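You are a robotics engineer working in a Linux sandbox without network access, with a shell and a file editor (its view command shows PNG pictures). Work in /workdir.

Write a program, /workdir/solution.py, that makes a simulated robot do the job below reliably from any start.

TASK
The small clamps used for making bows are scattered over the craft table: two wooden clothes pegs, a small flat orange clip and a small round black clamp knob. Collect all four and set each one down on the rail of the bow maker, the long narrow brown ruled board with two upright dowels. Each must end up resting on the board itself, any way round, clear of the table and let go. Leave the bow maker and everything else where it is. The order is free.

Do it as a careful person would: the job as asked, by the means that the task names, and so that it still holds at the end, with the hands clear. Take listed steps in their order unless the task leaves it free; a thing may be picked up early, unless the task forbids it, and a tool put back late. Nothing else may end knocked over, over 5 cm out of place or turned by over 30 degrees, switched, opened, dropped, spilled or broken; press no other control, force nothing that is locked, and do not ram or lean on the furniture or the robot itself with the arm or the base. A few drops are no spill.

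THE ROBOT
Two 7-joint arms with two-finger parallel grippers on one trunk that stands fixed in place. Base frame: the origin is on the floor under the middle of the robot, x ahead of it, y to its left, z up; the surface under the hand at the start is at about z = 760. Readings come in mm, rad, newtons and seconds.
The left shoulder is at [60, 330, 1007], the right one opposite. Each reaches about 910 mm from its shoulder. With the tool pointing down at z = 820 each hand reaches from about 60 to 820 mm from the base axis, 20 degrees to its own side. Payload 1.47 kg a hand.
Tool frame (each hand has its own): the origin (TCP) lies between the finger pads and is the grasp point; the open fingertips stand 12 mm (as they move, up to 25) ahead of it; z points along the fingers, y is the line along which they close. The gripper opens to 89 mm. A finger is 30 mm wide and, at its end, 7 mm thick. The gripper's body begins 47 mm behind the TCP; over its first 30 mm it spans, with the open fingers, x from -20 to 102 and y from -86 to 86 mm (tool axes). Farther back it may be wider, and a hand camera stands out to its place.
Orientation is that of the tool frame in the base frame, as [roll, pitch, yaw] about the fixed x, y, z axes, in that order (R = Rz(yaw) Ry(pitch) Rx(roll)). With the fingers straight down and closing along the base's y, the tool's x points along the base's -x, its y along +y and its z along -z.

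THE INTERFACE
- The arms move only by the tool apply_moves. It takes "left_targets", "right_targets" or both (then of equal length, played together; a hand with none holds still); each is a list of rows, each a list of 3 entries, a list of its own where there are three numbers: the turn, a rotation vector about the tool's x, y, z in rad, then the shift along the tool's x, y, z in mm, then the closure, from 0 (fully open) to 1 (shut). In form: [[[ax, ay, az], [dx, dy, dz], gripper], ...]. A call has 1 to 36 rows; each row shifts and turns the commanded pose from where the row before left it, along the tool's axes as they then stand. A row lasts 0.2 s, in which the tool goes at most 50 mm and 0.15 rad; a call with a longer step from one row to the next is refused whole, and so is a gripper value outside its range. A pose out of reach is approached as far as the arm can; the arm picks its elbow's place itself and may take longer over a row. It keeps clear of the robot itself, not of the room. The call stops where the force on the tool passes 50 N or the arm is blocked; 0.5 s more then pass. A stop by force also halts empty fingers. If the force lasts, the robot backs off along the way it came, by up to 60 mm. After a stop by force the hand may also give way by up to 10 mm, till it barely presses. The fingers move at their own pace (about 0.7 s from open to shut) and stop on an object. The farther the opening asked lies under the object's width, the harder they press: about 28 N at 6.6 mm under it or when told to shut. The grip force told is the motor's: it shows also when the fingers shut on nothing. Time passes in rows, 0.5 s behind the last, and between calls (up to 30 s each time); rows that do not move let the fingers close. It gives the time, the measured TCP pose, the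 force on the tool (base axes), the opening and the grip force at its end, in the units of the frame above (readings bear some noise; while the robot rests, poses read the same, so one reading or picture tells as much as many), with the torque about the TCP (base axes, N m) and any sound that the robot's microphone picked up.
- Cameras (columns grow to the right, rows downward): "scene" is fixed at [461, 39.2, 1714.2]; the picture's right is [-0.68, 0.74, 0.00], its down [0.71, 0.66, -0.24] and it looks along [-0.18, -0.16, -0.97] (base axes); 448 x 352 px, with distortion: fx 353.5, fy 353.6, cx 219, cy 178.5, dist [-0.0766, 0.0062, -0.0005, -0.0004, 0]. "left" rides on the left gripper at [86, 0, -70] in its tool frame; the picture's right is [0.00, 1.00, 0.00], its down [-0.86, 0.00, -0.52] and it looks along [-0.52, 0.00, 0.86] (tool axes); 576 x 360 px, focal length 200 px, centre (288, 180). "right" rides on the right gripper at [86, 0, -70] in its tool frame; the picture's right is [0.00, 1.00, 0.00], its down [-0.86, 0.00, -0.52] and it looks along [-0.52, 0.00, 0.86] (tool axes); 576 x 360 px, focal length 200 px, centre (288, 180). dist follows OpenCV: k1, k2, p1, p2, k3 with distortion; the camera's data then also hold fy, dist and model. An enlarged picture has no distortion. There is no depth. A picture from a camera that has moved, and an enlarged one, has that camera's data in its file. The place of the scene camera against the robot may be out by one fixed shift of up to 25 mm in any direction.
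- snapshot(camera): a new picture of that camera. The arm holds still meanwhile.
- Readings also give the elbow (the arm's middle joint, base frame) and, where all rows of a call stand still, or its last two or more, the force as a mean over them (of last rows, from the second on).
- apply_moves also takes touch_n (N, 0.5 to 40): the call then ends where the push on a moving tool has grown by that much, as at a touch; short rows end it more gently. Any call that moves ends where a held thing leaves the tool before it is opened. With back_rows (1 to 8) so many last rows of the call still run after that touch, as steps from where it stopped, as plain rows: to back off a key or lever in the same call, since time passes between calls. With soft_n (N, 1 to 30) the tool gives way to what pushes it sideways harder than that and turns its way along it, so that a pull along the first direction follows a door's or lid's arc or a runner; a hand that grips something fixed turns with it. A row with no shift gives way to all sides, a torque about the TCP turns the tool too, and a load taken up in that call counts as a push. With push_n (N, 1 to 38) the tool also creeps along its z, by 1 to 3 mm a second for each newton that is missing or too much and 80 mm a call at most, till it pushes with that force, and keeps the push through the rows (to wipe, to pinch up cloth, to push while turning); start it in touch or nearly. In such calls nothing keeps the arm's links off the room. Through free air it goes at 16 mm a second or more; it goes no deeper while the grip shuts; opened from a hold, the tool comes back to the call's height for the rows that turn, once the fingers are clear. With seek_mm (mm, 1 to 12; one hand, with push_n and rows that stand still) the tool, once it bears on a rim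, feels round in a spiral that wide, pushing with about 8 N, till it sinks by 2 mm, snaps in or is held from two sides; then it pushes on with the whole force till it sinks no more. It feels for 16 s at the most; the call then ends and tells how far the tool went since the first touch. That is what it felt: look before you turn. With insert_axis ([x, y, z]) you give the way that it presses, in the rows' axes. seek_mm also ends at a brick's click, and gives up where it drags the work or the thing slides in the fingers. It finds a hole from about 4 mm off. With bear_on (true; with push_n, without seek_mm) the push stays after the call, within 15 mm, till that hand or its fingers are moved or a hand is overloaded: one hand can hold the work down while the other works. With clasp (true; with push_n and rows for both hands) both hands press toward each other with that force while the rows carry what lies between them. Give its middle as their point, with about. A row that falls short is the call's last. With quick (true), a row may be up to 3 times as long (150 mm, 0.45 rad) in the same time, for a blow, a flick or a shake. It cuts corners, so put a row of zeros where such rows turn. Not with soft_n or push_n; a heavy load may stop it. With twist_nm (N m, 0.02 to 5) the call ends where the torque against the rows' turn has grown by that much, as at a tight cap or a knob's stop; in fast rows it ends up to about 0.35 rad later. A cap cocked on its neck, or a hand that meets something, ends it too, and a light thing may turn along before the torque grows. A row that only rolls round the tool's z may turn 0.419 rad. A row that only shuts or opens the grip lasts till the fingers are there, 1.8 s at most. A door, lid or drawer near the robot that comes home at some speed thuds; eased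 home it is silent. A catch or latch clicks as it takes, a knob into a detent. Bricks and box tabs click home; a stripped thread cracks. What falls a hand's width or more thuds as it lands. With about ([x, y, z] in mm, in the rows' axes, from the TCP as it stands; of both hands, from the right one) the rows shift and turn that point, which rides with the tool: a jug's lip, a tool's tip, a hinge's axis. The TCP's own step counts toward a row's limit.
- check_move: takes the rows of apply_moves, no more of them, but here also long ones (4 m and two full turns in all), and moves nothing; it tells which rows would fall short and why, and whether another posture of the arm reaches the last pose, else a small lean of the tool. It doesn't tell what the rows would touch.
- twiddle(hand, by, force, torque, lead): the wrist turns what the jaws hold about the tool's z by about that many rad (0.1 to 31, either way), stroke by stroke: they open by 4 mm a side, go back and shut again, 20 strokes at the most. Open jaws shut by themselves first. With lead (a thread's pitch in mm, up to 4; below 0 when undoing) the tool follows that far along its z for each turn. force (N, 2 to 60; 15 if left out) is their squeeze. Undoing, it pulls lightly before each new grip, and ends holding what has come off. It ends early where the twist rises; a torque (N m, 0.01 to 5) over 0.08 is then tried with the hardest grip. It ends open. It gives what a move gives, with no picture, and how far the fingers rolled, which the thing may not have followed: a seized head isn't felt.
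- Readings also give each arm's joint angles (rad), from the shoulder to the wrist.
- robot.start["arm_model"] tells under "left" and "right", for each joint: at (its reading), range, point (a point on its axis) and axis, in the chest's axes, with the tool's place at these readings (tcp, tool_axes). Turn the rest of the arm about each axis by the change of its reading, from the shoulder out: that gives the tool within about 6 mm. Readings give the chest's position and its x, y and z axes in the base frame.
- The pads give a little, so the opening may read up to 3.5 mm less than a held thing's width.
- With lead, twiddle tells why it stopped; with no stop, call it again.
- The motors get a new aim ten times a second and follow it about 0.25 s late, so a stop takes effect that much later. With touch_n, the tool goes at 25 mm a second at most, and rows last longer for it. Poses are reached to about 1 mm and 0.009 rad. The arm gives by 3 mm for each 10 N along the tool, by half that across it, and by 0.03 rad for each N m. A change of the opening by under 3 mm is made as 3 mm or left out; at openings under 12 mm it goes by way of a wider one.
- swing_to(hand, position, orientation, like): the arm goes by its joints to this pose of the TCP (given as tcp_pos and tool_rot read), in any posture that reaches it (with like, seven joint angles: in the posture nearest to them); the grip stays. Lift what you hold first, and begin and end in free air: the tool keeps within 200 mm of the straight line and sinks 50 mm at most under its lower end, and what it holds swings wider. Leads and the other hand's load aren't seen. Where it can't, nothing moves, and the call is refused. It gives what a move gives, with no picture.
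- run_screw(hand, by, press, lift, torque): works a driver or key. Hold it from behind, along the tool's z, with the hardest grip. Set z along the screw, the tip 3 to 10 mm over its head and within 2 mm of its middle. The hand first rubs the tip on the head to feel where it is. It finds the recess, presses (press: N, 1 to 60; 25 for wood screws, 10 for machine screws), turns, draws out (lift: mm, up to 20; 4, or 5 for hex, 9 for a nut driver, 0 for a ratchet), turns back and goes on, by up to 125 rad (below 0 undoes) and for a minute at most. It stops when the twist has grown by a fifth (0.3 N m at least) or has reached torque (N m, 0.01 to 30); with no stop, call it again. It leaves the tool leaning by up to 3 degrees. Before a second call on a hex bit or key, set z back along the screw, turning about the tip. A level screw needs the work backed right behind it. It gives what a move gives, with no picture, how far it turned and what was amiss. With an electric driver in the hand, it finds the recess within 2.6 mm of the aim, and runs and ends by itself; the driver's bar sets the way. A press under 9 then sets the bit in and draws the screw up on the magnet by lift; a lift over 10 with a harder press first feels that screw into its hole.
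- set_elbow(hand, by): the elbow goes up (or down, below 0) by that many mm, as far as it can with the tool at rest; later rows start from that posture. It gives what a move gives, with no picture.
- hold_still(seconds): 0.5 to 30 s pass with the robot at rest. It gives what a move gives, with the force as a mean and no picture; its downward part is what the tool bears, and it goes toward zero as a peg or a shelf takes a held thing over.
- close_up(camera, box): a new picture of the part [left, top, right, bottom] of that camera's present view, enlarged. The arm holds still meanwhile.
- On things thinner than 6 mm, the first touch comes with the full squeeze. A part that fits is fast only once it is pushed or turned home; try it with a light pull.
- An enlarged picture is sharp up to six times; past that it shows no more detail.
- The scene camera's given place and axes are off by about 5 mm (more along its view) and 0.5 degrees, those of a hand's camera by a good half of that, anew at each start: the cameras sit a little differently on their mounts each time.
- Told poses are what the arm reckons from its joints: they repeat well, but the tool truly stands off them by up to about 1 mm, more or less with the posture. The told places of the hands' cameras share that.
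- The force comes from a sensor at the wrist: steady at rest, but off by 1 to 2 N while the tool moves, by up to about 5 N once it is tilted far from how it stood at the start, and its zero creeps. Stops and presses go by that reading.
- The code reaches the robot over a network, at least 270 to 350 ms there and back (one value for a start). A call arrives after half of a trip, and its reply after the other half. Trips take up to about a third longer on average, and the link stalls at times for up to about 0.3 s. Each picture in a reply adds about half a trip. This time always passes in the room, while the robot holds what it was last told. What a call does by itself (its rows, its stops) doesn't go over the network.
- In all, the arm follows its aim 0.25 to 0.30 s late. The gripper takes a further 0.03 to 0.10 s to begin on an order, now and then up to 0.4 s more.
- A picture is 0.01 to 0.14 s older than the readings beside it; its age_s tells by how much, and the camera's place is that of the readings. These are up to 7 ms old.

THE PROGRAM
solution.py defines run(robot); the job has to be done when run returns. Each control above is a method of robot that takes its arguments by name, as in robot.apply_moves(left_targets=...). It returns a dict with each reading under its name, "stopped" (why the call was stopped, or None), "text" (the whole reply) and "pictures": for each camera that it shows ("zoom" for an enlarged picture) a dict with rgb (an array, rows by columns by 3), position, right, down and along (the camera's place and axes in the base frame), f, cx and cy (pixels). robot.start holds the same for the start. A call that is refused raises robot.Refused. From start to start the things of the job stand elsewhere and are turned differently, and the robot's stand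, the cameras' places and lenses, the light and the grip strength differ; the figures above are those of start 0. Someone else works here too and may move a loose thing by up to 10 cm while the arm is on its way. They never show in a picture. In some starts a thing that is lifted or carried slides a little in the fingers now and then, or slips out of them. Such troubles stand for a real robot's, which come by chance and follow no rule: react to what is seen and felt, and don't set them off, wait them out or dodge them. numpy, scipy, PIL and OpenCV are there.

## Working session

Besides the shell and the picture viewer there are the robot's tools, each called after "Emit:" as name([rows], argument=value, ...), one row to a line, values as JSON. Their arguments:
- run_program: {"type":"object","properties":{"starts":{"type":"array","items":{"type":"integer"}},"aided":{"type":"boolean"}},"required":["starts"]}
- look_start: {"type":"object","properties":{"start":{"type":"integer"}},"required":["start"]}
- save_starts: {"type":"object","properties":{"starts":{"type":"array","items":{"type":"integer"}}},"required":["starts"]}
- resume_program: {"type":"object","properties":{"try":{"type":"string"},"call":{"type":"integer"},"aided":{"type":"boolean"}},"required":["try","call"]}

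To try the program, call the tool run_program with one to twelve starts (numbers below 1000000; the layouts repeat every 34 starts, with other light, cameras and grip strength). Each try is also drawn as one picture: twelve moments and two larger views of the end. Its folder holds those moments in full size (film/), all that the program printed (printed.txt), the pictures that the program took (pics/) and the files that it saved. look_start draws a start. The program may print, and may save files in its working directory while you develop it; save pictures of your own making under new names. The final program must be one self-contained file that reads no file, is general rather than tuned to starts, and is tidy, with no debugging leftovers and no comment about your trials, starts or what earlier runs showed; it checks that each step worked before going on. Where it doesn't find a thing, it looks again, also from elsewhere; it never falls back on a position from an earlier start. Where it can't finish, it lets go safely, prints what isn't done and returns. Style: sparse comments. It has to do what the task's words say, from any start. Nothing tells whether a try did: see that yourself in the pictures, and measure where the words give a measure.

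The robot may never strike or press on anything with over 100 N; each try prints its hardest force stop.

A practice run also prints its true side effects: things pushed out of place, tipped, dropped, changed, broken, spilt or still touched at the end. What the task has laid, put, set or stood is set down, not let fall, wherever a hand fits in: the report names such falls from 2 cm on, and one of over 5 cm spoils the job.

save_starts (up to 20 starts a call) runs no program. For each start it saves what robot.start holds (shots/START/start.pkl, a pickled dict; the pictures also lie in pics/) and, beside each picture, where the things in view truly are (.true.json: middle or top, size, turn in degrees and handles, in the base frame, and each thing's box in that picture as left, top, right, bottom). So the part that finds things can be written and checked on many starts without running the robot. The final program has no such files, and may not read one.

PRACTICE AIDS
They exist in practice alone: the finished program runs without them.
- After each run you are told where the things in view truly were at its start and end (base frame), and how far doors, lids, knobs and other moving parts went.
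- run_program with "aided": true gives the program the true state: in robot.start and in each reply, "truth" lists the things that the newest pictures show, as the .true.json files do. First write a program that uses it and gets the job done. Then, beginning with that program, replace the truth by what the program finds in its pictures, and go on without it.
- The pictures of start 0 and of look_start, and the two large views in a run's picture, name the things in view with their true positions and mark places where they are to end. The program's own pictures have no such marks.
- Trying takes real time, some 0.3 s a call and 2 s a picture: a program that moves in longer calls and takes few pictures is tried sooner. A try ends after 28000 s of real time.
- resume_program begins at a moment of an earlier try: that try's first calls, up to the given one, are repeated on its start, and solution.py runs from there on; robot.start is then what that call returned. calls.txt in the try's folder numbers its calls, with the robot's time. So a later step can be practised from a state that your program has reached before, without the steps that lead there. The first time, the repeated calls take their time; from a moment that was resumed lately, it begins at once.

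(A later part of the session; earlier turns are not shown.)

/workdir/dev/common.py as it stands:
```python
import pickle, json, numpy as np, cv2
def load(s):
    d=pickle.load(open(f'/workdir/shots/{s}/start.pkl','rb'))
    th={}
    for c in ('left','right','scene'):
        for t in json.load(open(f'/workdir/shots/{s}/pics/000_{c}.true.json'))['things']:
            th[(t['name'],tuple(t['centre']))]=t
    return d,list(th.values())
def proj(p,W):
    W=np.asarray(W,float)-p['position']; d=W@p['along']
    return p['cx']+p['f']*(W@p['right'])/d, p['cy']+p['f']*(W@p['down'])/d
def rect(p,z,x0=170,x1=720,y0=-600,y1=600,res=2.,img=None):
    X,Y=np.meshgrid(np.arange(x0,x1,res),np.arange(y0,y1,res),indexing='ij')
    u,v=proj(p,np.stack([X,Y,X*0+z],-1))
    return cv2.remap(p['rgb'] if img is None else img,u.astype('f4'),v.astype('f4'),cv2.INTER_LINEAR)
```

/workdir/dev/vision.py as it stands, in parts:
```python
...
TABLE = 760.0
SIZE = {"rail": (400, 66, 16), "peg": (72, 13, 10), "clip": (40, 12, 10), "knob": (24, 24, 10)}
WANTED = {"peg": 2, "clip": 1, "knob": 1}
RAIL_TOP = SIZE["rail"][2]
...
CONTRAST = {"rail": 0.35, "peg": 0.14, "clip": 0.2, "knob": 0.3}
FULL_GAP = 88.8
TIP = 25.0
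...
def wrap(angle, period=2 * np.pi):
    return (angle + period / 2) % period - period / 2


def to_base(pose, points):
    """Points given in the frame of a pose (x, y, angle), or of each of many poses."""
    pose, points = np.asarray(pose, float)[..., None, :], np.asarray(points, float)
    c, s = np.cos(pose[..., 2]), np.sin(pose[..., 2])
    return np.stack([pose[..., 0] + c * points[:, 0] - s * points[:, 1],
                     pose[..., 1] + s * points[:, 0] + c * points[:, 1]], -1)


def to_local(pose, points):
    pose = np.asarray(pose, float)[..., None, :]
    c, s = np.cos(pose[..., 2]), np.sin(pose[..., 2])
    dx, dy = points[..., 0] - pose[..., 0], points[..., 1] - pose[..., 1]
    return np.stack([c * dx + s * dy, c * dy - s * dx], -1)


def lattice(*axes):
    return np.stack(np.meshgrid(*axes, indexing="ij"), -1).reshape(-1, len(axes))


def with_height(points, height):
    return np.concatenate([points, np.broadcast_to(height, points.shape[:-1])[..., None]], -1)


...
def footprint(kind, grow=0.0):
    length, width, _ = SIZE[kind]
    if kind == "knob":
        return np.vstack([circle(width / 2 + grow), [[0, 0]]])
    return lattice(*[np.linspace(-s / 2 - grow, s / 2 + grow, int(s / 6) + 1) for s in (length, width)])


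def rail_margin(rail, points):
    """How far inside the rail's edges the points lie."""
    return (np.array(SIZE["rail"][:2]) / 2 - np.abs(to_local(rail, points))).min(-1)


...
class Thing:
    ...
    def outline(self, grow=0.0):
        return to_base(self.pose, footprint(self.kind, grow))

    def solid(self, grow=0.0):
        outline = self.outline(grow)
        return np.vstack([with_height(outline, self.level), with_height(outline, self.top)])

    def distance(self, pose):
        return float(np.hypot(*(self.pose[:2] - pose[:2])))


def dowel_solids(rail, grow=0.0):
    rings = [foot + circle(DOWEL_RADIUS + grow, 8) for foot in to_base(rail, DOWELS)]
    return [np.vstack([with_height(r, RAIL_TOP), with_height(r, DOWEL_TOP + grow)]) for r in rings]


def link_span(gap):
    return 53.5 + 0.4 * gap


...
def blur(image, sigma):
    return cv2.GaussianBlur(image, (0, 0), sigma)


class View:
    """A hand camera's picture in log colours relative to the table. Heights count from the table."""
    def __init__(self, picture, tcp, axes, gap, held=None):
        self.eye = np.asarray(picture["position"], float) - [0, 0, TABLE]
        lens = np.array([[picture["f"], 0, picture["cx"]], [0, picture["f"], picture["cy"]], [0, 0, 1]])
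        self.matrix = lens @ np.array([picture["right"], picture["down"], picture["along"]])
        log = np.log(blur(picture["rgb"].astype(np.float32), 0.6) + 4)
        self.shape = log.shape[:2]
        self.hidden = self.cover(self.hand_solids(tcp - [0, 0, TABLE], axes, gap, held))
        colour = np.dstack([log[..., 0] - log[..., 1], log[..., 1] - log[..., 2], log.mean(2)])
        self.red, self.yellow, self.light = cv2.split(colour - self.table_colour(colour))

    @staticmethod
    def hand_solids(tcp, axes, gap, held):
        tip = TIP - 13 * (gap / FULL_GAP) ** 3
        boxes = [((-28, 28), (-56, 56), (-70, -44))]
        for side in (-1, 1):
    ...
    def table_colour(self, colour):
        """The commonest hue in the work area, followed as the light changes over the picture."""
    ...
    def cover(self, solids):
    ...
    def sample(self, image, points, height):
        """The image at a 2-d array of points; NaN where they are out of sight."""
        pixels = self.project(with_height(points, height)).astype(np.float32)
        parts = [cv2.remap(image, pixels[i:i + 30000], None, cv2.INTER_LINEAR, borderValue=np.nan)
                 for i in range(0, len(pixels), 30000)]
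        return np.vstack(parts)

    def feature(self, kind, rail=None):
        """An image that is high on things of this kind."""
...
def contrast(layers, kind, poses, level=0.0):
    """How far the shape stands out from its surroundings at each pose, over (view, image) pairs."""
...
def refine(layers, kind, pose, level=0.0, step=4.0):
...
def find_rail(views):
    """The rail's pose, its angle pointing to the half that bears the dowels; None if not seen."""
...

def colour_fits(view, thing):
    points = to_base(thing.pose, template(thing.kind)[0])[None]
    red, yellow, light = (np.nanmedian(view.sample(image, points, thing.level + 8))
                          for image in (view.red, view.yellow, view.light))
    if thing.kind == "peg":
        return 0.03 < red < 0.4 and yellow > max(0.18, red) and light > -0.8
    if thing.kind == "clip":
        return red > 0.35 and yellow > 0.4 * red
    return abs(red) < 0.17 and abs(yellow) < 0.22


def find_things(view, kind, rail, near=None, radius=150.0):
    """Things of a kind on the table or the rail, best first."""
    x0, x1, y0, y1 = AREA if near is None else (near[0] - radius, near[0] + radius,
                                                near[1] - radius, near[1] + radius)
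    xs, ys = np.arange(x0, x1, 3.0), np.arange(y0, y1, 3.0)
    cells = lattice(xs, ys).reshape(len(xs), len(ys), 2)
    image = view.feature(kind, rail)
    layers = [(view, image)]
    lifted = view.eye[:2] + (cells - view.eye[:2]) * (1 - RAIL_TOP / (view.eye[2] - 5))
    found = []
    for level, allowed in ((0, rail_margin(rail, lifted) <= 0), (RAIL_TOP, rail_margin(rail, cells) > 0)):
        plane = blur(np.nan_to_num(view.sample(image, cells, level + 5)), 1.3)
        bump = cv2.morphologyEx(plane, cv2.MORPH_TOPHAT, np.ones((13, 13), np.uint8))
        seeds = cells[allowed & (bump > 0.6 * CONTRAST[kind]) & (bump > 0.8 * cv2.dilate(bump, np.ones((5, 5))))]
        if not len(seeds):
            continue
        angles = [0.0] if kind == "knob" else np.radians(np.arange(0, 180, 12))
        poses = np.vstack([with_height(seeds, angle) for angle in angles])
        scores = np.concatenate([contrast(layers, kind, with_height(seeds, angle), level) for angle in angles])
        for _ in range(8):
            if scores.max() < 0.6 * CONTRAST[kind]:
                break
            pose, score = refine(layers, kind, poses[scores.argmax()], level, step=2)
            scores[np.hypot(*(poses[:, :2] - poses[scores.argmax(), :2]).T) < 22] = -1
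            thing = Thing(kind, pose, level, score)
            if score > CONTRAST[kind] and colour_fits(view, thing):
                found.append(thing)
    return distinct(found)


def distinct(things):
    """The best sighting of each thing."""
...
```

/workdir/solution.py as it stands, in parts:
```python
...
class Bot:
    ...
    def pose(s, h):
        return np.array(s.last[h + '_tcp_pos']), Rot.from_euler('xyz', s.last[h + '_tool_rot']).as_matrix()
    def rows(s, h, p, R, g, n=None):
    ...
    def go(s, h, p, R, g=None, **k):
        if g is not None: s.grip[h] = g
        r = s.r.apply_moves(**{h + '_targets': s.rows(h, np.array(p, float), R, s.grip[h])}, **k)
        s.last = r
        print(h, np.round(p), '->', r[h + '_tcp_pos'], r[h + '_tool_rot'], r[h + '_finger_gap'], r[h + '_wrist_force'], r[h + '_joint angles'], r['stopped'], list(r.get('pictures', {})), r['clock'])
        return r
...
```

```bash
cd /workdir; python3 - <<'E'
s=open('dev/vision.py').read()
s=s.replace('''        self.red, self.yellow, self.light = cv2.split(colour - self.table_colour(colour))
''','''        self.red, self.yellow, self.light = cv2.split(colour - self.table_colour(colour))
        dark = (self.light < -1.1).astype(np.uint8)
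        self.void = cv2.morphologyEx(dark, cv2.MORPH_OPEN, np.ones((3, 3), np.uint8)) > 0
        tinted = np.hypot(blur(self.red, 1), blur(self.yellow, 1)) > 0.075
        self.foreign = (tinted & ~self.void) | (blur(self.light, 1) > 0.55)
''')
s=s.replace('''def colour_fits(''','''def clutter_map(view, rail, things=()):
    """1 where the picture shows neither the table nor a known thing, NaN where it cannot tell."""
    known = [Thing("rail", rail).solid(6)] + dowel_solids(rail, 7) + [thing.solid(6) for thing in things]
    return np.where(view.hidden | view.cover(known), np.nan, view.foreign).astype(np.float32)


def colour_fits(''')
s=s.replace('''    found = []
    for level, allowed in''','''    busy = np.nan_to_num(view.sample(clutter_map(view, rail) + view.void, cells, 5)).clip(0, 1)
    uncluttered = cv2.blur(busy, (25, 25)) < 0.55
    found = []
    for level, allowed in''')
s=s.replace("cells[allowed & (bump","cells[allowed & uncluttered & (bump")
s=s.replace("for _ in range(8):\n            if scores.max()","for _ in range(12):\n            if scores.max()")
s=s.replace('''            thing = Thing(kind, pose, level, score)
            if score > CONTRAST[kind] and colour_fits(view, thing):
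                found.append(thing)
''','''            thing = Thing(kind, pose, level, score)
            thing.score *= 1 - crowding(view, thing, rail)
            if thing.score > CONTRAST[kind] and colour_fits(view, thing):
                found.append(thing)
''')
s=s.replace('''def colour_fits(''','''def crowding(view, thing, rail):
    """The share of the thing's surroundings that is not free table or rail."""
    points = thing.pose[:2] + lattice(*[np.arange(-54.0, 55, 6)] * 2)[None]
    busy = clutter_map(view, rail, [thing]) + (1.0 if thing.kind == "knob" else 0.3) * view.void
    values = view.sample(busy.astype(np.float32), points, thing.level + 5)
    return min(1.0, 1.5 * max(0.0, np.nan_to_num(values).mean() - 0.12))


def colour_fits(''',1)
s=s.replace('''    return distinct(found)
''','''    return distinct(found)
''')
s+='''

def clutter_points(fresh, views, rail, things, centre, radius):
    """Other things round a place as (x, y, greatest height that the pictures allow)."""
    cells = (np.asarray(centre[:2]) + lattice(*[np.arange(-radius, radius, 6.0)] * 2))[:, None]
    maps = {view: clutter_map(view, rail, things) for view in [*fresh, *views]}
    base = np.array([view.sample(maps[view], cells, 4)[:, 0] for view in fresh])
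    cells = cells[(base > 0.6).any(0) & ~(base < 0.3).any(0)]
    if not len(cells):
        return np.zeros((0, 3))
    heights = np.arange(20.0, 101, 8)
    columns = np.repeat(cells, len(heights), 1)
    free = np.array([view.sample(image, columns, heights) < 0.3 for view, image in maps.items()]).any(0)
    return with_height(cells[:, 0], 20 + 8 * np.cumprod(~free[:, 1:], 1).sum(1))
'''
open('dev/vision.py','w').write(s)
E
cat > dev/motion.py <<'E'


# ---------------------------------------------------------------- planning

def hand_parts(gap, held=None):
    """Boxes (back, front, half width, height over the fingertips) in the frame of the heading."""
    parts = [(-16, 16, gap / 2 + 7, 0), (-10, 10, gap / 2 + 13, 9), (-16, 16, gap / 2 + 22, 42),
             (-8, 8, link_span(gap), 57), (-32, 32, 53, 70), (-105, 0, 15, 90)]
    if held:
        length, width, _ = SIZE[held.kind]
        parts.append((held.pose[0] - length / 2, held.pose[0] + length / 2, width / 2, 0))
    return parts


def clearance(poses, height, parts, obstacles):
    """The hand's least sideways distance from the obstacles, at each pose."""
    least = np.full(len(poses), 60.0)
    for back, front, half, bottom in parts:
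        tall = obstacles[obstacles[:, 2] > height + bottom - 5]
        if len(tall):
            local = to_local(poses.astype(np.float32), tall[:, :2])
            dx = np.abs(local[..., 0] - (back + front) / 2) - (front - back) / 2
            dy = np.abs(local[..., 1]) - half
            outside = np.hypot(np.maximum(dx, 0), np.maximum(dy, 0))
            least = np.minimum(least, (outside + np.minimum(np.maximum(dx, dy), 0)).min(1))
    return least


def shortfall(room, wanted):
    return np.maximum(wanted - room, 0) ** 2 / 25


def obstacle_points(rail, things, level):
    points = [solid[solid[:, 2] > RAIL_TOP] for solid in dowel_solids(rail)]
    points += [with_height(thing.outline(), thing.top) for thing in things]
    if level < RAIL_TOP:
        points.append(with_height(Thing("rail", rail).outline(), RAIL_TOP))
    return np.vstack(points)


@dataclass
class Plan:
    pose: np.ndarray
    gap: float
    cost: float


# ---------------------------------------------------------------- arms

class Setback(Exception):
    """A step did not work; look again and go on."""


def tool_axes(heading):
    """Fingers straight down, the hand camera facing along the heading."""
    return Rotation.from_euler("xyz", [np.pi, 0, np.pi + heading]).as_matrix()


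class Arm:
    """One hand, kept upright. Its pose is (x, y, heading); heights are those of the fingertips."""

    def __init__(self, robot, name, readings):
        self.robot, self.name, self.readings = robot, name, readings
        self.side = 1 if name == "left" else -1
        model = robot.start["arm_model"][name]
        self.shoulder = np.array(model["point"][0][:2])
        self.wrist_sense = np.sign(model["axis"][6][2])
        self.closure = 0.0
        self.held = None

    @property
    def tcp(self):
        return np.array(self.readings[self.name + "_tcp_pos"], float)

    @property
    def axes(self):
        return Rotation.from_euler("xyz", self.readings[self.name + "_tool_rot"]).as_matrix()

    @property
    def gap(self):
        return self.readings[self.name + "_finger_gap"]

    @property
    def height(self):
        return self.tcp[2] - TIP - TABLE

    @property
    def pose(self):
        return np.append(self.tcp[:2], np.arctan2(-self.axes[1, 0], -self.axes[0, 0]))

    def look(self):
        picture = self.robot.snapshot(camera=self.name)["pictures"][self.name]
        return View(picture, self.tcp, self.axes, self.gap, self.held and self.held.kind)

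    def unwind(self, poses):
        """The poses with headings that suit the wrist's range, and the effort of getting there."""
        poses = np.array(poses, float)
        now = self.pose
        bearing, bearing_now = (np.arctan2(*(p[..., :2] - self.shoulder).T[::-1]) for p in (poses, now))
        turns = wrap(poses[:, 2] - now[2])[:, None] + 2 * np.pi * np.array([-1, 0, 1])
        wrist = (self.readings[self.name + "_joint angles"][6]
                 + self.wrist_sense * (turns - 0.6 * (bearing - bearing_now)[:, None]))
        efforts = 0.35 * np.abs(turns) + 12 * np.maximum(np.abs(wrist) - 2.7, 0) ** 2
        poses[:, 2] = now[2] + turns[np.arange(len(poses)), efforts.argmin(1)]
        return poses, efforts.min(1) + self.stretch(poses)

    def stretch(self, poses):
        reach = np.linalg.norm(poses[..., :2] - self.shoulder, axis=-1)
        return reach / 300 + (np.maximum(reach - 620, 0) / 30) ** 2

    def rows(self, poses, heights):
        position, axes, rows = self.tcp, self.axes, []
        for pose, height in zip(poses, heights):
            target, target_axes = np.append(pose[:2], TABLE + TIP + height), tool_axes(pose[2])
            turn = Rotation.from_matrix(axes.T @ target_axes).as_rotvec()
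            rows.append([turn.tolist(), (axes.T @ (target - position)).tolist(), self.closure])
            position, axes = target, target_axes
        return rows

    def continuous(self, pose, origin):
        """The pose, its heading counted on from the present reading instead of the origin's."""
        return np.append(pose[:2], self.pose[2] + wrap(origin[2] - self.pose[2]) + pose[2] - origin[2])

    def reaches(self, pose, heights):
        count = int(abs(pose[2] - self.pose[2]) / 1.5) + 1
        poses = [*np.linspace(self.pose, pose, count + 1)[1:]] + [pose] * len(heights)
        rows = self.rows(poses, [max(self.height, heights[0])] * count + list(heights))
        return "fall short" not in self.robot.check_move(**{self.name + "_targets": rows})["text"]

    def send(self, rows, **options):
        reply = self.robot.apply_moves(**{self.name + "_targets": rows}, **options)
        self.readings.update(reply)
        return reply["stopped"]

    def move(self, pose=None, height=None, gap=None):
        """Go in a straight line, turning by the difference of the headings as they are given."""
        pose = self.pose if pose is None else pose
        start, end = np.append(self.pose, self.height), np.append(pose, self.height if height is None else height)
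        if gap is not None:
            self.closure = float(1 - gap / FULL_GAP)
        step = 28 if self.held else 44
        count = int(max(np.linalg.norm((end - start)[[0, 1, 3]]) / step, abs(end[2] - start[2]) / 0.13)) + 1
        path = np.linspace(start, end, count + 1)[1:]
        for part in np.array_split(path, -(-count // 36)):
            stopped = self.send(self.rows(part[:, :3], part[:, 3]))
            self.check_hold()
            if stopped:
                raise Setback(f"the {self.name} hand was {stopped}")
        if np.linalg.norm(self.tcp[:2] - end[:2]) > 8 or abs(self.height - end[3]) > 8:
            raise Setback(f"the {self.name} hand fell short")

    def rise(self, height):
        if self.height < height - 4:
            self.move(height=height)

    def grip(self, gap):
        self.closure = float(1 - gap / FULL_GAP)
        self.send([[[0, 0, 0], [0, 0, 0], self.closure]])

    def check_hold(self):
        if self.held and self.gap < 4:
            kind, self.held = self.held.kind, None
            raise Setback(f"the {kind} slipped out")

    def feel_down(self, pose, level, back_off=0.0):
        """Lower the hand till it touches; gives the height of the touch over the level."""
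        fast = np.linspace(self.height, level + 6, int(max(self.height - level - 6, 0) / 5) + 2)[1:]
        heights = np.concatenate([fast[-26:], level + np.arange(4.5, -7, -1.5)])
        rows = self.rows([pose] * len(heights), heights)
        rows.append([[0, 0, 0], [0, 0, -back_off], self.closure])
        self.send(rows, touch_n=3, back_rows=1)
        return self.height - back_off - level


# ---------------------------------------------------------------- the job

TRAVEL, HOVER, CARRY = 155.0, 45.0, 56.0
SURVEY, PARK = (340.0, 220.0, 320.0), (330.0, 400.0, 315.0)
SLOT = {"peg": 110.0, "clip": 174.0, "knob": 174.0}
ROUNDS = 14


class Job:
    def __init__(self, robot):
        readings = dict(robot.start)
        self.arms = [Arm(robot, name, readings) for name in ("left", "right")]
        self.rail = None
        self.things = []
        self.views = []
        self.mirages = []

    def station(self, arm, place):
        x, y, height = place
        if np.linalg.norm(arm.tcp - [x, arm.side * y, TABLE + TIP + height]) > 10:
            arm.rise(TRAVEL)
            arm.move(arm.unwind([[x, arm.side * y, 0.0]])[0][0], height, FULL_GAP)

    def make_room(self, arm):
        self.station(self.arms[arm is self.arms[0]], PARK)

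    def look_from(self, x, y, height):
        arm = self.arms[int(y < 0)]
        self.make_room(arm)
        arm.rise(TRAVEL)
        arm.move(arm.unwind([[x, y, 0.0]])[0][0], height, FULL_GAP)
        return arm.look()

    def sightings(self, views):
        """The likeliest things of each kind, no more than the task names."""
        things = []
        for kind, count in WANTED.items():
            found = distinct([t for view in views for t in find_things(view, kind, self.rail)])
            things += [t for t in found if not any(m.kind == kind and t.distance(m.pose) < 20
                                                   for m in self.mirages)][:count]
        return things

    def survey(self, inspect):
        """Find the rail and the four things, from further places for as long as any is missing."""
        for arm in sorted(self.arms, key=lambda arm: arm.side * arm.tcp[1]):
            self.station(arm, SURVEY)
        self.views = [arm.look() for arm in self.arms]
        places = [(360, 0, 250), (330, 380, 220), (330, -380, 220), (520, -330, 220), (520, 0, 220), (520, 330, 220)]
        while True:
            self.rail = find_rail(self.views)
            if self.rail is not None:
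                if inspect:
                    inspect = False
                    for x, y in to_base(self.rail, [[-125, 0], [125, 0]]):
                        self.views.append(self.look_from(x, y, TRAVEL + 10))
                    continue
                self.things = self.sightings(self.views)
                if len(self.things) == sum(WANTED.values()):
                    return
            if not places:
                break
            self.views.append(self.look_from(*places.pop(0)))
        self.mirages = []
        if self.rail is None:
            raise Setback("the bow maker is not to be seen")

    def track_rail(self, view):
        """Follow the rail in a fresh view, and find it anew if it has been moved."""
        layers = [(view, view.feature("rail"))]
        before = contrast(layers, "rail", self.rail[None])[0]
        if before <= -1:
            return
        pose, score = refine(layers, "rail", self.rail, step=2)
        if score > CONTRAST["rail"] and np.hypot(*(pose - self.rail)[:2]) < 14:
            return pose
        idle = max(self.arms, key=lambda arm: arm.height).look()
        pose = find_rail([view, idle])
        if pose is None:
            raise Setback("the bow maker is not where it was")
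        self.rail, self.views = pose, [view, idle]
        return pose

    def is_placed(self, thing):
        return thing.level > 0 and rail_margin(self.rail, thing.outline()).min() > -3

    def others(self, thing):
        return [t for t in self.things if t is not thing]

    def choose(self, arm, poses, gaps, costs, heights):
        """The cheapest of the poses that the arm can reach."""
        poses, efforts = arm.unwind(poses)
        costs = costs + efforts
        for _ in range(8):
            best = costs.argmin()
            if arm.reaches(poses[best], heights):
                return Plan(poses[best], gaps[best], costs[best])
            costs[(np.abs(poses - poses[best]) < [40, 40, 0.15]).all(1)] += 1e3
        raise Setback(f"the {arm.name} hand cannot reach there")

    def plan_grasp(self, arm, thing, fresh):
        length, width, _ = SIZE[thing.kind]
        if thing.kind == "knob":
            options = lattice([0], np.radians(np.arange(0, 360, 10)), [18, 12])
            costs = 0.8 * (1 - np.cos(options[:, 1]))
        else:
            turns = np.radians([half + skew for half in (0, 180) for skew in (0, -10, 10, -20, 20, -30, 30)])
            options = lattice(np.linspace(-0.26, 0.26, 7) * length, turns, [17, 11])
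            skew = np.abs(wrap(options[:, 1], np.pi))
            costs = (options[:, 0] / (0.17 * length)) ** 2 + 5 * skew + 8 * skew ** 2
            options[:, 2] += 22 * np.sin(skew)
        gaps = width + options[:, 2]
        costs += np.tile([0, 1.5], len(costs) // 2)
        poses = with_height(to_base(thing.pose, options[:, :2] * [1, 0]), thing.pose[2] + options[:, 1])
        known = obstacle_points(self.rail, self.others(thing), thing.level)
        clutter = clutter_points(fresh, self.views, self.rail, self.things, thing.pose, 140)
        for gap in np.unique(gaps):
            rows = gaps == gap
            costs[rows] += shortfall(clearance(poses[rows], thing.level, hand_parts(gap), known), 13)
            costs[rows] += 0.5 * shortfall(clearance(poses[rows], thing.level, hand_parts(gap), clutter), 13)
        return self.choose(arm, poses, gaps, costs, [arm.height, thing.level])

    def slots(self, thing, held):
        """Hand poses for setting the held thing down on the rail, with their costs."""
        along = np.arange(-186.0, 187, 6)
        options = lattice(along[np.abs(along) > 25], [-14, -7, 0, 7, 14], np.radians(np.arange(0, 360, 10)))
        centres = with_height(to_base(self.rail, options[:, :2]), self.rail[2] + options[:, 2])
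        margins = rail_margin(self.rail, to_base(centres, footprint(held.kind)).reshape(-1, 2))
        margins = margins.reshape(len(centres), -1).min(1)
        options, centres, margins = (a[margins > 3] for a in (options, centres, margins))
        poses = with_height(to_base(centres, [-held.pose[:2]])[:, 0], centres[:, 2])
        parts = hand_parts(SIZE[held.kind][1] + 12, held)
        known = obstacle_points(self.rail, self.others(thing), RAIL_TOP)
        clutter = clutter_points(self.views, [], self.rail, self.things, self.rail, 300)
        clutter = clutter[(clutter[:, 2] > 50) & (rail_margin(self.rail, clutter) > -100)]
        costs = (np.abs(np.abs(options[:, 0]) - SLOT[held.kind]) / 15 + np.abs(options[:, 1]) / 7
                 + shortfall(margins, 13) + 0.8 * (1 - np.cos(poses[:, 2]))
                 + shortfall(clearance(poses, RAIL_TOP, parts, known), 18)
                 + 0.5 * shortfall(clearance(poses, RAIL_TOP, parts, clutter), 13))
        return poses, costs + np.linalg.norm(poses[:, :2] - thing.pose[:2], axis=1) / 250

    def best_arm(self, thing):
        poses, costs = self.slots(thing, Thing(thing.kind, np.zeros(3)))
        return min(self.arms, key=lambda arm: (costs + arm.stretch(poses)).min() + 2 * arm.stretch(thing.pose))

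    def sight(self, view, thing, radius):
        """Bring the thing's pose up to date; gives how far it was off, None if it is not there."""
        found = [t for t in find_things(view, thing.kind, self.rail, thing.pose, radius)
                 if not any(o.kind == t.kind and t.distance(o.pose) < 15 for o in self.others(thing))]
        if not found:
            return None
        best = max(found, key=lambda t: t.score * (1 - t.distance(thing.pose) / 400))
        turned = 0 if thing.kind == "knob" else abs(wrap(best.pose[2] - thing.pose[2], np.pi))
        offset = best.distance(thing.pose) + 30 * turned
        thing.pose, thing.level, thing.score = best.pose, best.level, best.score
        return offset

    def line_up(self, arm, thing):
        """Hover low over the thing, having seen from there that it lies as planned for."""
        fresh = self.views
        for _ in range(5):
            arm.rise(TRAVEL)
            plan = self.plan_grasp(arm, thing, fresh)
            arm.move(plan.pose, TRAVEL, plan.gap)
            fresh = [arm.look()]
            self.track_rail(fresh[0])
            offset = self.sight(fresh[0], thing, 160)
            if offset is None:
                self.mirages.append(thing)
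                raise Setback(f"the {thing.kind} is not where it seemed to be")
            plan = self.plan_grasp(arm, thing, fresh)
            if np.hypot(*(plan.pose - arm.pose)[:2]) > 40:
                continue
            arm.move(plan.pose, TRAVEL, plan.gap)
            arm.move(height=thing.level + HOVER)
            before = thing.pose
            offset = self.sight(arm.look(), thing, 130)
            if offset is not None and offset < 14:
                turn = 0 if thing.kind == "knob" else wrap(thing.pose[2] - before[2], np.pi)
                return plan.pose + np.append(thing.pose[:2] - before[:2], turn)
        raise Setback(f"could not line up with the {thing.kind}")

    def pick(self, arm, thing):
        pose = self.line_up(arm, thing)
        pose[2] = arm.pose[2] + wrap(pose[2] - arm.pose[2])
        arm.move(pose, thing.level + 26)
        if arm.feel_down(pose, thing.level, back_off=1.2) > 4:
            raise Setback(f"the fingers met something over the {thing.kind}")
        opening = arm.gap
        arm.grip(0)
        if not 5 < arm.gap < opening - 3:
            arm.grip(opening)
            raise Setback(f"missed the {thing.kind}")
        along = to_local(pose, thing.pose[None])[0, 0]
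        arm.held = Thing(thing.kind, np.array([along, 0.0, 0.0]))
        arm.move(height=CARRY)

    def carry(self, arm, thing, goal):
        """Keep low, going round the dowels; over them only if there is no other way."""
        start = arm.pose
        obstacles = np.vstack([obstacle_points(self.rail, self.others(thing), RAIL_TOP),
                               clutter_points(self.views, [], self.rail, self.things, (start + goal) / 2, 420)])
        obstacles = obstacles[obstacles[:, 2] > CARRY]
        parts = hand_parts(arm.gap, arm.held)
        wanted = min(15, clearance(np.array([start, goal]), CARRY, parts, obstacles).min() - 2)
        normal = np.array([-np.sin(self.rail[2]), np.cos(self.rail[2]), 0])
        normal *= -np.sign(normal[0])

        def in_front(pose, distance):
            return pose + normal * max(0, distance - (pose - self.rail) @ normal)

        routes = [[goal]] + [[in_front(goal, d), goal] for d in (60, 110)]
        routes += [[in_front(start, d), in_front(goal, d), goal] for d in (110, 150)]
        for route in routes:
            path = np.vstack([np.linspace(a, b, 50) for a, b in zip([start] + route, route)])
            if clearance(path, CARRY, parts, obstacles).min() >= wanted:
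                break
        else:
            route = [goal]
            arm.rise(TRAVEL)
        for origin, pose in zip([start] + route, route):
            arm.move(arm.continuous(pose, origin))
        if arm.height > CARRY + 10:
            arm.move(height=CARRY)

    def release(self, arm):
        arm.held = None
        arm.grip(arm.gap + 14)
        arm.move(height=arm.height + 25)
        arm.rise(TRAVEL)

    def place(self, arm, thing):
        for _ in range(4):
            poses, costs = self.slots(thing, arm.held)
            plan = self.choose(arm, poses, np.zeros(len(poses)), costs, [CARRY, RAIL_TOP])
            self.carry(arm, thing, plan.pose)
            planned_for = self.rail
            seen = self.track_rail(arm.look())
            if self.rail is planned_for:
                break
        else:
            raise Setback("the bow maker keeps moving")
        pose = arm.pose
        pose[:2] = plan.pose[:2] if seen is None else to_base(seen, to_local(self.rail, plan.pose[None]))[0]
        arm.move(pose, RAIL_TOP + 26)
        touch = arm.feel_down(pose, RAIL_TOP)
        arm.check_hold()
        if not -4 < touch < 14:
            raise Setback(f"the {thing.kind} did not come to rest on the rail")
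        thing.pose = np.append(to_base(pose, [arm.held.pose[:2]])[0], pose[2])
        thing.level = RAIL_TOP
        self.release(arm)
        if self.sight(arm.look(), thing, 70) is None or not self.is_placed(thing):
            raise Setback(f"the {thing.kind} is not seen on the rail")

    def put_back(self, arm, thing):
        arm.rise(CARRY)
        goal = arm.unwind([thing.pose])[0][0]
        self.carry(arm, thing, goal)
        arm.feel_down(goal, thing.level)
        self.release(arm)

    def transfer(self, thing):
        arm = self.best_arm(thing)
        self.make_room(arm)
        try:
            self.pick(arm, thing)
            self.place(arm, thing)
        finally:
            if arm.held:
                self.put_back(arm, thing)

    def undone(self):
        placed = [t.kind for t in self.things if self.is_placed(t)]
        return [kind for kind, count in WANTED.items() for _ in range(count - placed.count(kind))]

    def work(self, refused):
        for attempt in range(ROUNDS):
            try:
                self.survey(inspect=attempt > 0)
                if not self.undone():
                    return
                loose = [t for t in self.things if not self.is_placed(t)]
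                for thing in sorted(loose, key=lambda t: -abs(t.pose[1] - self.rail[1])):
                    self.transfer(thing)
            except (Setback, refused) as trouble:
                print("Looking again:", trouble)


def run(robot):
    job = Job(robot)
    job.work(robot.Refused)
    undone = job.undone()
    print("Not on the rail: " + ", ".join(undone) if undone else "All four clamps lie on the rail.")
E
cat > dev/debug.py <<'E'


import pickle as _pk, traceback as _tb
_run = run
class _Spy:
    def __init__(s, r):
        s._r = r; s.start = r.start; s.Refused = r.Refused; s.log = []; s.n = 0; s.truth = None; s.t = 0
    def __getattr__(s, k):
        f = getattr(s._r, k)
        def g(**a):
            r = f(**a); s.n += 1
            if 'truth' in r: s.truth = r['truth']
            if k == 'apply_moves':
                h = 'left' if 'left_targets' in a else 'right'; s.t = r['clock']
                print(f"  #{s.n} {s.t} {h} n={len(a[h+'_targets'])} {r[h+'_tcp_pos']} yaw={np.degrees(wrap(r[h+'_tool_rot'][2]-np.pi)):.0f} q7={r[h+'_joint angles'][6]} gap={r[h+'_finger_gap']} F={r[h+'_wrist_force']} el={np.round(r[h+'_elbow'])}", (r['stopped'] or '')[:110], r.get('sound', ''))
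            if k == 'check_move' and 'fall short' in r['text']: print('  check:', r['text'][:200])
            return r
        return g
_spy = None
_look = Arm.look
def _lk(self):
    import sys
    p = self.robot.snapshot(camera=self.name)['pictures'][self.name]
    a = (p, self.tcp, self.axes, self.gap, self.held and self.held.kind)
    who = sys._getframe(1).f_code.co_name
    _spy.log.append(dict(args=a, truth=_spy.truth, who=who, n=_spy.n, rail=_job[0].rail, t=_spy.t))
    print(f'  #{_spy.n} look {len(_spy.log)-1} {who}')
    return View(*a)
Arm.look = _lk
_job = []
def _f(t): return f"{t.kind}{np.round(t.pose[:2]).astype(int).tolist()}/{np.degrees(t.pose[2]):.0f} L{t.level:.0f} s{t.score:.2f}"
def _wrap(name, after):
    f = getattr(Job, name)
    def g(self, *a, **k):
        _job[:] = [self]
        r = f(self, *a, **k); after(self, a, r); return r
    setattr(Job, name, g)
_wrap('survey', lambda s, a, r: print('SURVEY', len(s.views), np.round(s.rail, 2), [_f(t) for t in s.things]))
_wrap('sight', lambda s, a, r: print(' sight', _f(a[1]), r))
_wrap('track_rail', lambda s, a, r: print(' rail', None if r is None else np.round(r - s.rail, 3)))
_wrap('choose', lambda s, a, r: print(' plan', a[0].name, np.round(r.pose[:2]), round(np.degrees(r.pose[2])), round(r.gap), 'cost', round(r.cost, 1), 'uv', np.round(to_local(s.rail, r.pose[None])[0])))
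def run(robot):
    global _spy
    _spy = _Spy(robot)
    try: _run(_spy)
    finally:
        _pk.dump(_spy.log, open('log.pkl', 'wb'))
E
cat > dev/build.sh <<'E'
cd /workdir
cat dev/vision.py dev/motion.py > dev/sol.py
if [ "$1" = final ]; then cp dev/sol.py solution.py; else cat dev/sol.py dev/debug.py > solution.py; fi
python3 -c "import solution"
E
sh dev/build.sh
cat > dev/t1.py <<'E'
import sys,time; sys.path.insert(0,'dev')
from common import *
from sol import *
NM={'clothes peg':'peg','ribbon weight':'clip','clamp knob':'knob'}
def mk(d,c): return View(d['pictures'][c],np.array(d[c+'_tcp_pos']),Rotation.from_euler('xyz',d[c+'_tool_rot']).as_matrix(),d[c+'_finger_gap'])
for s in map(int,sys.argv[1:]):
    d,th=load(s); t0=time.time()
    V=[mk(d,c) for c in('left','right')]
    r=find_rail(V); o=f"{s}"
    for k in WANTED:
        F=distinct([t for v in V for t in find_things(v,k,r)])
        T=[t for t in th if NM.get(t['name'])==k]
        for t in T:
            m=[f for f in F if f.distance(np.array(t['centre']))<15]; F=[f for f in F if f not in m]
            o+=f" {k[0]}"+''.join(f"{f.score:.2f}" for f in m)+('' if m else 'MISS')
        for f in F[:1]: o+=f" F{len(F)}{np.round(f.pose[:2]).astype(int).tolist()}{f.score:.2f}"
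    print(o,flush=True)
E
(python3 dev/t1.py $(seq 0 16) > /tmp/a.txt 2>&1 &  python3 dev/t1.py $(seq 17 33) > /tmp/b.txt 2>&1; wait); cat /tmp/a.txt /tmp/b.txt
```

```text
0 p0.32 p0.27 c0.51 k0.51 F1[378, 306]0.33
1 p0.30 p0.34 c0.39 k0.36 F3[243, 529]0.32
2 p0.23 p0.31 F2[232, 597]0.28 c0.60 k0.53 F4[693, -17]0.44
3 p0.37 p0.32 F1[693, 369]0.38 c0.47 F1[689, 510]0.20 k0.43
4 p0.30 p0.32 F2[664, 396]0.23 c0.47 k0.38 F3[257, 603]0.46
5 p0.30 p0.35 c0.40 k0.60
6 p0.24 p0.28 c0.33 k0.51 F1[620, 31]0.32
7 p0.25 p0.31 F1[674, 420]0.27 c0.45 F1[678, 409]0.33 k0.34 F1[693, -13]0.31
8 p0.27 p0.28 F1[294, 615]0.15 c0.49 k0.39 F1[668, -391]0.34
9 p0.28 p0.29 c0.55 k0.68 F3[333, 405]0.39
10 p0.27 p0.35 c0.56 k0.59 F5[242, 606]0.39
11 p0.26 p0.33 c0.51 k0.42 F2[613, -76]0.37
12 p0.31 p0.30 c0.50 k0.41 F3[377, 305]0.43
13 p0.31 p0.31 c0.54 k0.51 F1[428, 416]0.31
14 p0.17 p0.31 c0.54 k0.55 F1[430, 329]0.33
15 p0.29 p0.28 c0.60 k0.49 F4[374, 398]0.39
16 p0.28 p0.30 c0.42 k0.40
17 p0.27 p0.39 c0.43 k0.47 F3[240, -174]0.42
18 p0.26 p0.28 c0.39 k0.46
19 p0.34 p0.32 F1[288, 608]0.18 c0.61 k0.56
20 p0.33 p0.32 c0.60 k0.45
21 p0.19 p0.28 c0.65 k0.41
22 p0.31 p0.31 c0.54 k0.57 F2[693, 38]0.39
23 p0.39 p0.34 c0.60 k0.38 F1[377, 296]0.32
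24 p0.28 p0.27 c0.52 k0.48 F2[506, 221]0.32
25 p0.30 p0.31 c0.44 kMISS
26 p0.34 p0.30 F2[664, 463]0.30 c0.53 F1[677, 460]0.31 k0.45 F2[328, 414]0.38
27 p0.31 p0.29 c0.41 k0.40 F3[697, -72]0.40
28 p0.33 p0.31 c0.61 k0.62 F5[434, -340]0.34
29 p0.32 p0.30 c0.41 k0.44 F2[377, 400]0.42
30 p0.22 p0.26 c0.27 k0.31
31 p0.25 p0.29 F1[283, 604]0.22 c0.59 k0.53 F1[512, -120]0.31
32 p0.32 p0.34 F1[342, -52]0.15 c0.37 k0.59 F1[589, -570]0.33
33 p0.26 p0.34 cMISS k0.45 F1[241, 574]0.33
```

Emit:
run_program(starts=[0], aided=true)

```text
start 0: the program ran to its end; ended at 160 s after 100 calls; force stops 0; side effects: none; picture: runs/005_start0/film.png
truly, at the start (base frame, mm): clothes peg middle [334.0, -279.0, 765.0], turned -149.0 degrees; bow maker middle [518.0, -35.0, 824.0], turned -89.0 degrees; clothes peg middle [419.0, -74.0, 765.0], turned 148.0 degrees; ribbon weight middle [433.0, 88.0, 765.0], turned 88.0 degrees; clamp knob middle [417.0, 245.0, 770.0], turned 124.0 degrees; glass jar middle [635.0, -143.0, 807.0], turned 90.0 degrees; jingle bell middle [621.0, -146.0, 774.0], turned 128.0 degrees; jingle bell middle [641.0, -165.0, 774.0], turned 170.0 degrees; jingle bell middle [640.0, -126.0, 774.0], turned 88.0 degrees; painted wood ornament middle [643.0, -235.0, 763.0], turned 90.0 degrees; box of gift tags middle [643.0, -319.0, 780.0], turned 90.0 degrees; jingle bell middle [661.0, -144.0, 774.0], turned -150.0 degrees; snowflake ribbon spool middle [636.0, 221.0, 793.0], turned 90.0 degrees; marker pen middle [400.0, 360.0, 769.0], turned 90.0 degrees
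truly, at the end (base frame, mm): clothes peg middle [518.0, -151.0, 781.0], turned 121.0 degrees; bow maker middle [518.0, -35.0, 824.0], turned -89.0 degrees; clothes peg middle [515.0, 28.0, 781.0], turned 111.0 degrees; ribbon weight middle [519.0, 87.0, 781.0], turned 91.0 degrees; clamp knob middle [518.0, 141.0, 786.0], turned 125.0 degrees; glass jar middle [635.0, -143.0, 807.0], turned 90.0 degrees; jingle bell middle [621.0, -146.0, 774.0], turned 128.0 degrees; jingle bell middle [641.0, -165.0, 774.0], turned 170.0 degrees; jingle bell middle [640.0, -126.0, 774.0], turned 88.0 degrees; jingle bell middle [661.0, -144.0, 774.0], turned -150.0 degrees; painted wood ornament middle [643.0, -235.0, 763.0], turned 90.0 degrees; box of gift tags middle [643.0, -319.0, 780.0], turned 90.0 degrees; silver light bulb middle [653.0, 1.0, 767.0], turned 178.0 degrees; rope offcut middle [688.0, 27.0, 764.0], turned 92.0 degrees; red felt roll middle [756.0, -39.0, 780.0], turned -176.0 degrees; tea mug middle [813.0, -112.0, 811.0], turned 38.0 degrees
truly, parts that move: wired end of the snowflake spool turns from 0 (shut) to 70 (open) degrees: -0.2 at the start, -0.2 to -0.2 on the way, -0.2 at the end; tool case lid turns from 0 (shut) to 110 (open) degrees: -0 at the start, -0 to -0 on the way, -0 at the end; first back candy striped ribbon tail turns from 0 (shut) to 55 (open) degrees: -0 at the start, -0 to -0 on the way, -0 at the end; third back dotted ribbon tail turns from 0 (shut) to 55 (open) degrees: -0 at the start, -0 to -0 on the way, -0 at the end; second back candy striped ribbon tail turns from 0 (shut) to 55 (open) degrees: -0 at the start, -0 to -0 on the way, -0 at the end
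0.1, -0.3] el=[ 184. -354. 1277.]  
  #76 look 15 line_up
 sight peg[419, -76]/148 L0 s0.26 1.256025477448601
  #77 115.0 right n=1 [418.6, -76.1, 810.7] yaw=-33 q7=-1.557 gap=29.5 F=[-0.1, 0.0, -0.5] el=[ 197. -354. 1270.]  
  #78 118.7 right n=13 [418.6, -75.7, 786.2] yaw=-32 q7=-1.504 gap=30.0 F=[-0.1, 0.5, -0.1] el=[ 216. -353. 1260.]  
  #79 120.1 right n=1 [418.5, -75.6, 786.1] yaw=-32 q7=-1.504 gap=12.5 F=[0.0, 0.5, -0.2] el=[ 216. -353. 1260.]  
  #80 121.5 right n=2 [418.9, -75.9, 840.4] yaw=-32 q7=-1.641 gap=12.5 F=[0.5, 0.6, -0.1] el=[ 175. -353. 1281.]  
 plan right [516.  26.] -69 0 cost 6.6 uv [-60.   0.]
  #82 124.0 right n=6 [515.0, 25.8, 839.9] yaw=-69 q7=-0.826 gap=12.5 F=[0.1, 0.1, -0.4] el=[ 288. -313. 1198.]  
  #83 look 16 place
 rail None
  #84 125.7 right n=1 [515.9, 26.6, 828.4] yaw=-69 q7=-0.791 gap=12.5 F=[0.1, 0.0, -0.5] el=[ 298. -318. 1186.]  
  #85 129.4 right n=14 [515.8, 27.1, 802.0] yaw=-69 q7=-0.747 gap=12.5 F=[-0.3, 0.1, 0.2] el=[ 310. -322. 1168.]  
  #86 130.6 right n=1 [515.8, 27.1, 802.0] yaw=-69 q7=-0.747 gap=25.9 F=[-0.4, -0.1, -0.1] el=[ 310. -322. 1168.]  
  #87 131.7 right n=1 [515.8, 26.0, 826.7] yaw=-69 q7=-0.761 gap=25.9 F=[0.2, 0.4, -0.4] el=[ 304. -326. 1177.]  
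  #88 133.2 right n=3 [515.9, 25.3, 940.3] yaw=-69 q7=-0.846 gap=25.9 F=[-0.1, 0.0, -0.8] el=[ 276. -328. 1212.]  
  #89 look 17 place
 sight peg[512, 28]/111 L16 s0.24 3.7657125625178085
  #90 136.6 right n=10 [340.1, -218.2, 1106.4] yaw=0 q7=-1.957 gap=88.8 F=[-0.7, 0.9, -0.2] el=[ 154. -552. 1182.]  
  #91 142.4 left n=25 [335.9, 308.4, 1104.2] yaw=176 q7=0.421 gap=88.8 F=[-0.1, -0.3, 0.2] el=[ -39.  479. 1245.]  
  #92 148.1 left n=24 [340.7, 219.7, 1106.3] yaw=-0 q7=-1.934 gap=88.8 F=[0.2, -0.1, 0.1] el=[ 164.  553. 1174.]  
  #93 look 18 survey
  #94 look 19 survey
  #95 151.5 right n=5 [329.5, -400.4, 1099.6] yaw=-0 q7=-2.262 gap=88.8 F=[0.0, 0.8, -0.2] el=[  83. -612. 1100.]  
  #96 153.7 left n=7 [514.1, 91.4, 949.0] yaw=-0 q7=-1.998 gap=88.8 F=[0.2, -0.5, -0.2] el=[ 282.  445. 1168.]  
  #97 look 20 look_from
  #98 156.9 left n=9 [328.9, 400.7, 1098.9] yaw=0 q7=-2.327 gap=88.8 F=[0.1, -0.1, 0.0] el=[  58.  608. 1114.]  
  #99 159.3 right n=8 [517.9, -158.7, 951.4] yaw=0 q7=-2.026 gap=88.8 F=[0.6, 0.4, 0.0] el=[ 275. -497. 1126.]  
  #100 look 21 look_from
SURVEY 4 [516.25 -34.4    4.72] ['peg[512, 28]/111 L16 s0.22', 'peg[514, -151]/122 L16 s0.20', 'clip[516, 88]/1 L16 s0.53', 'knob[513, 140]/0 L16 s0.69']
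All four clamps lie on the rail.
```

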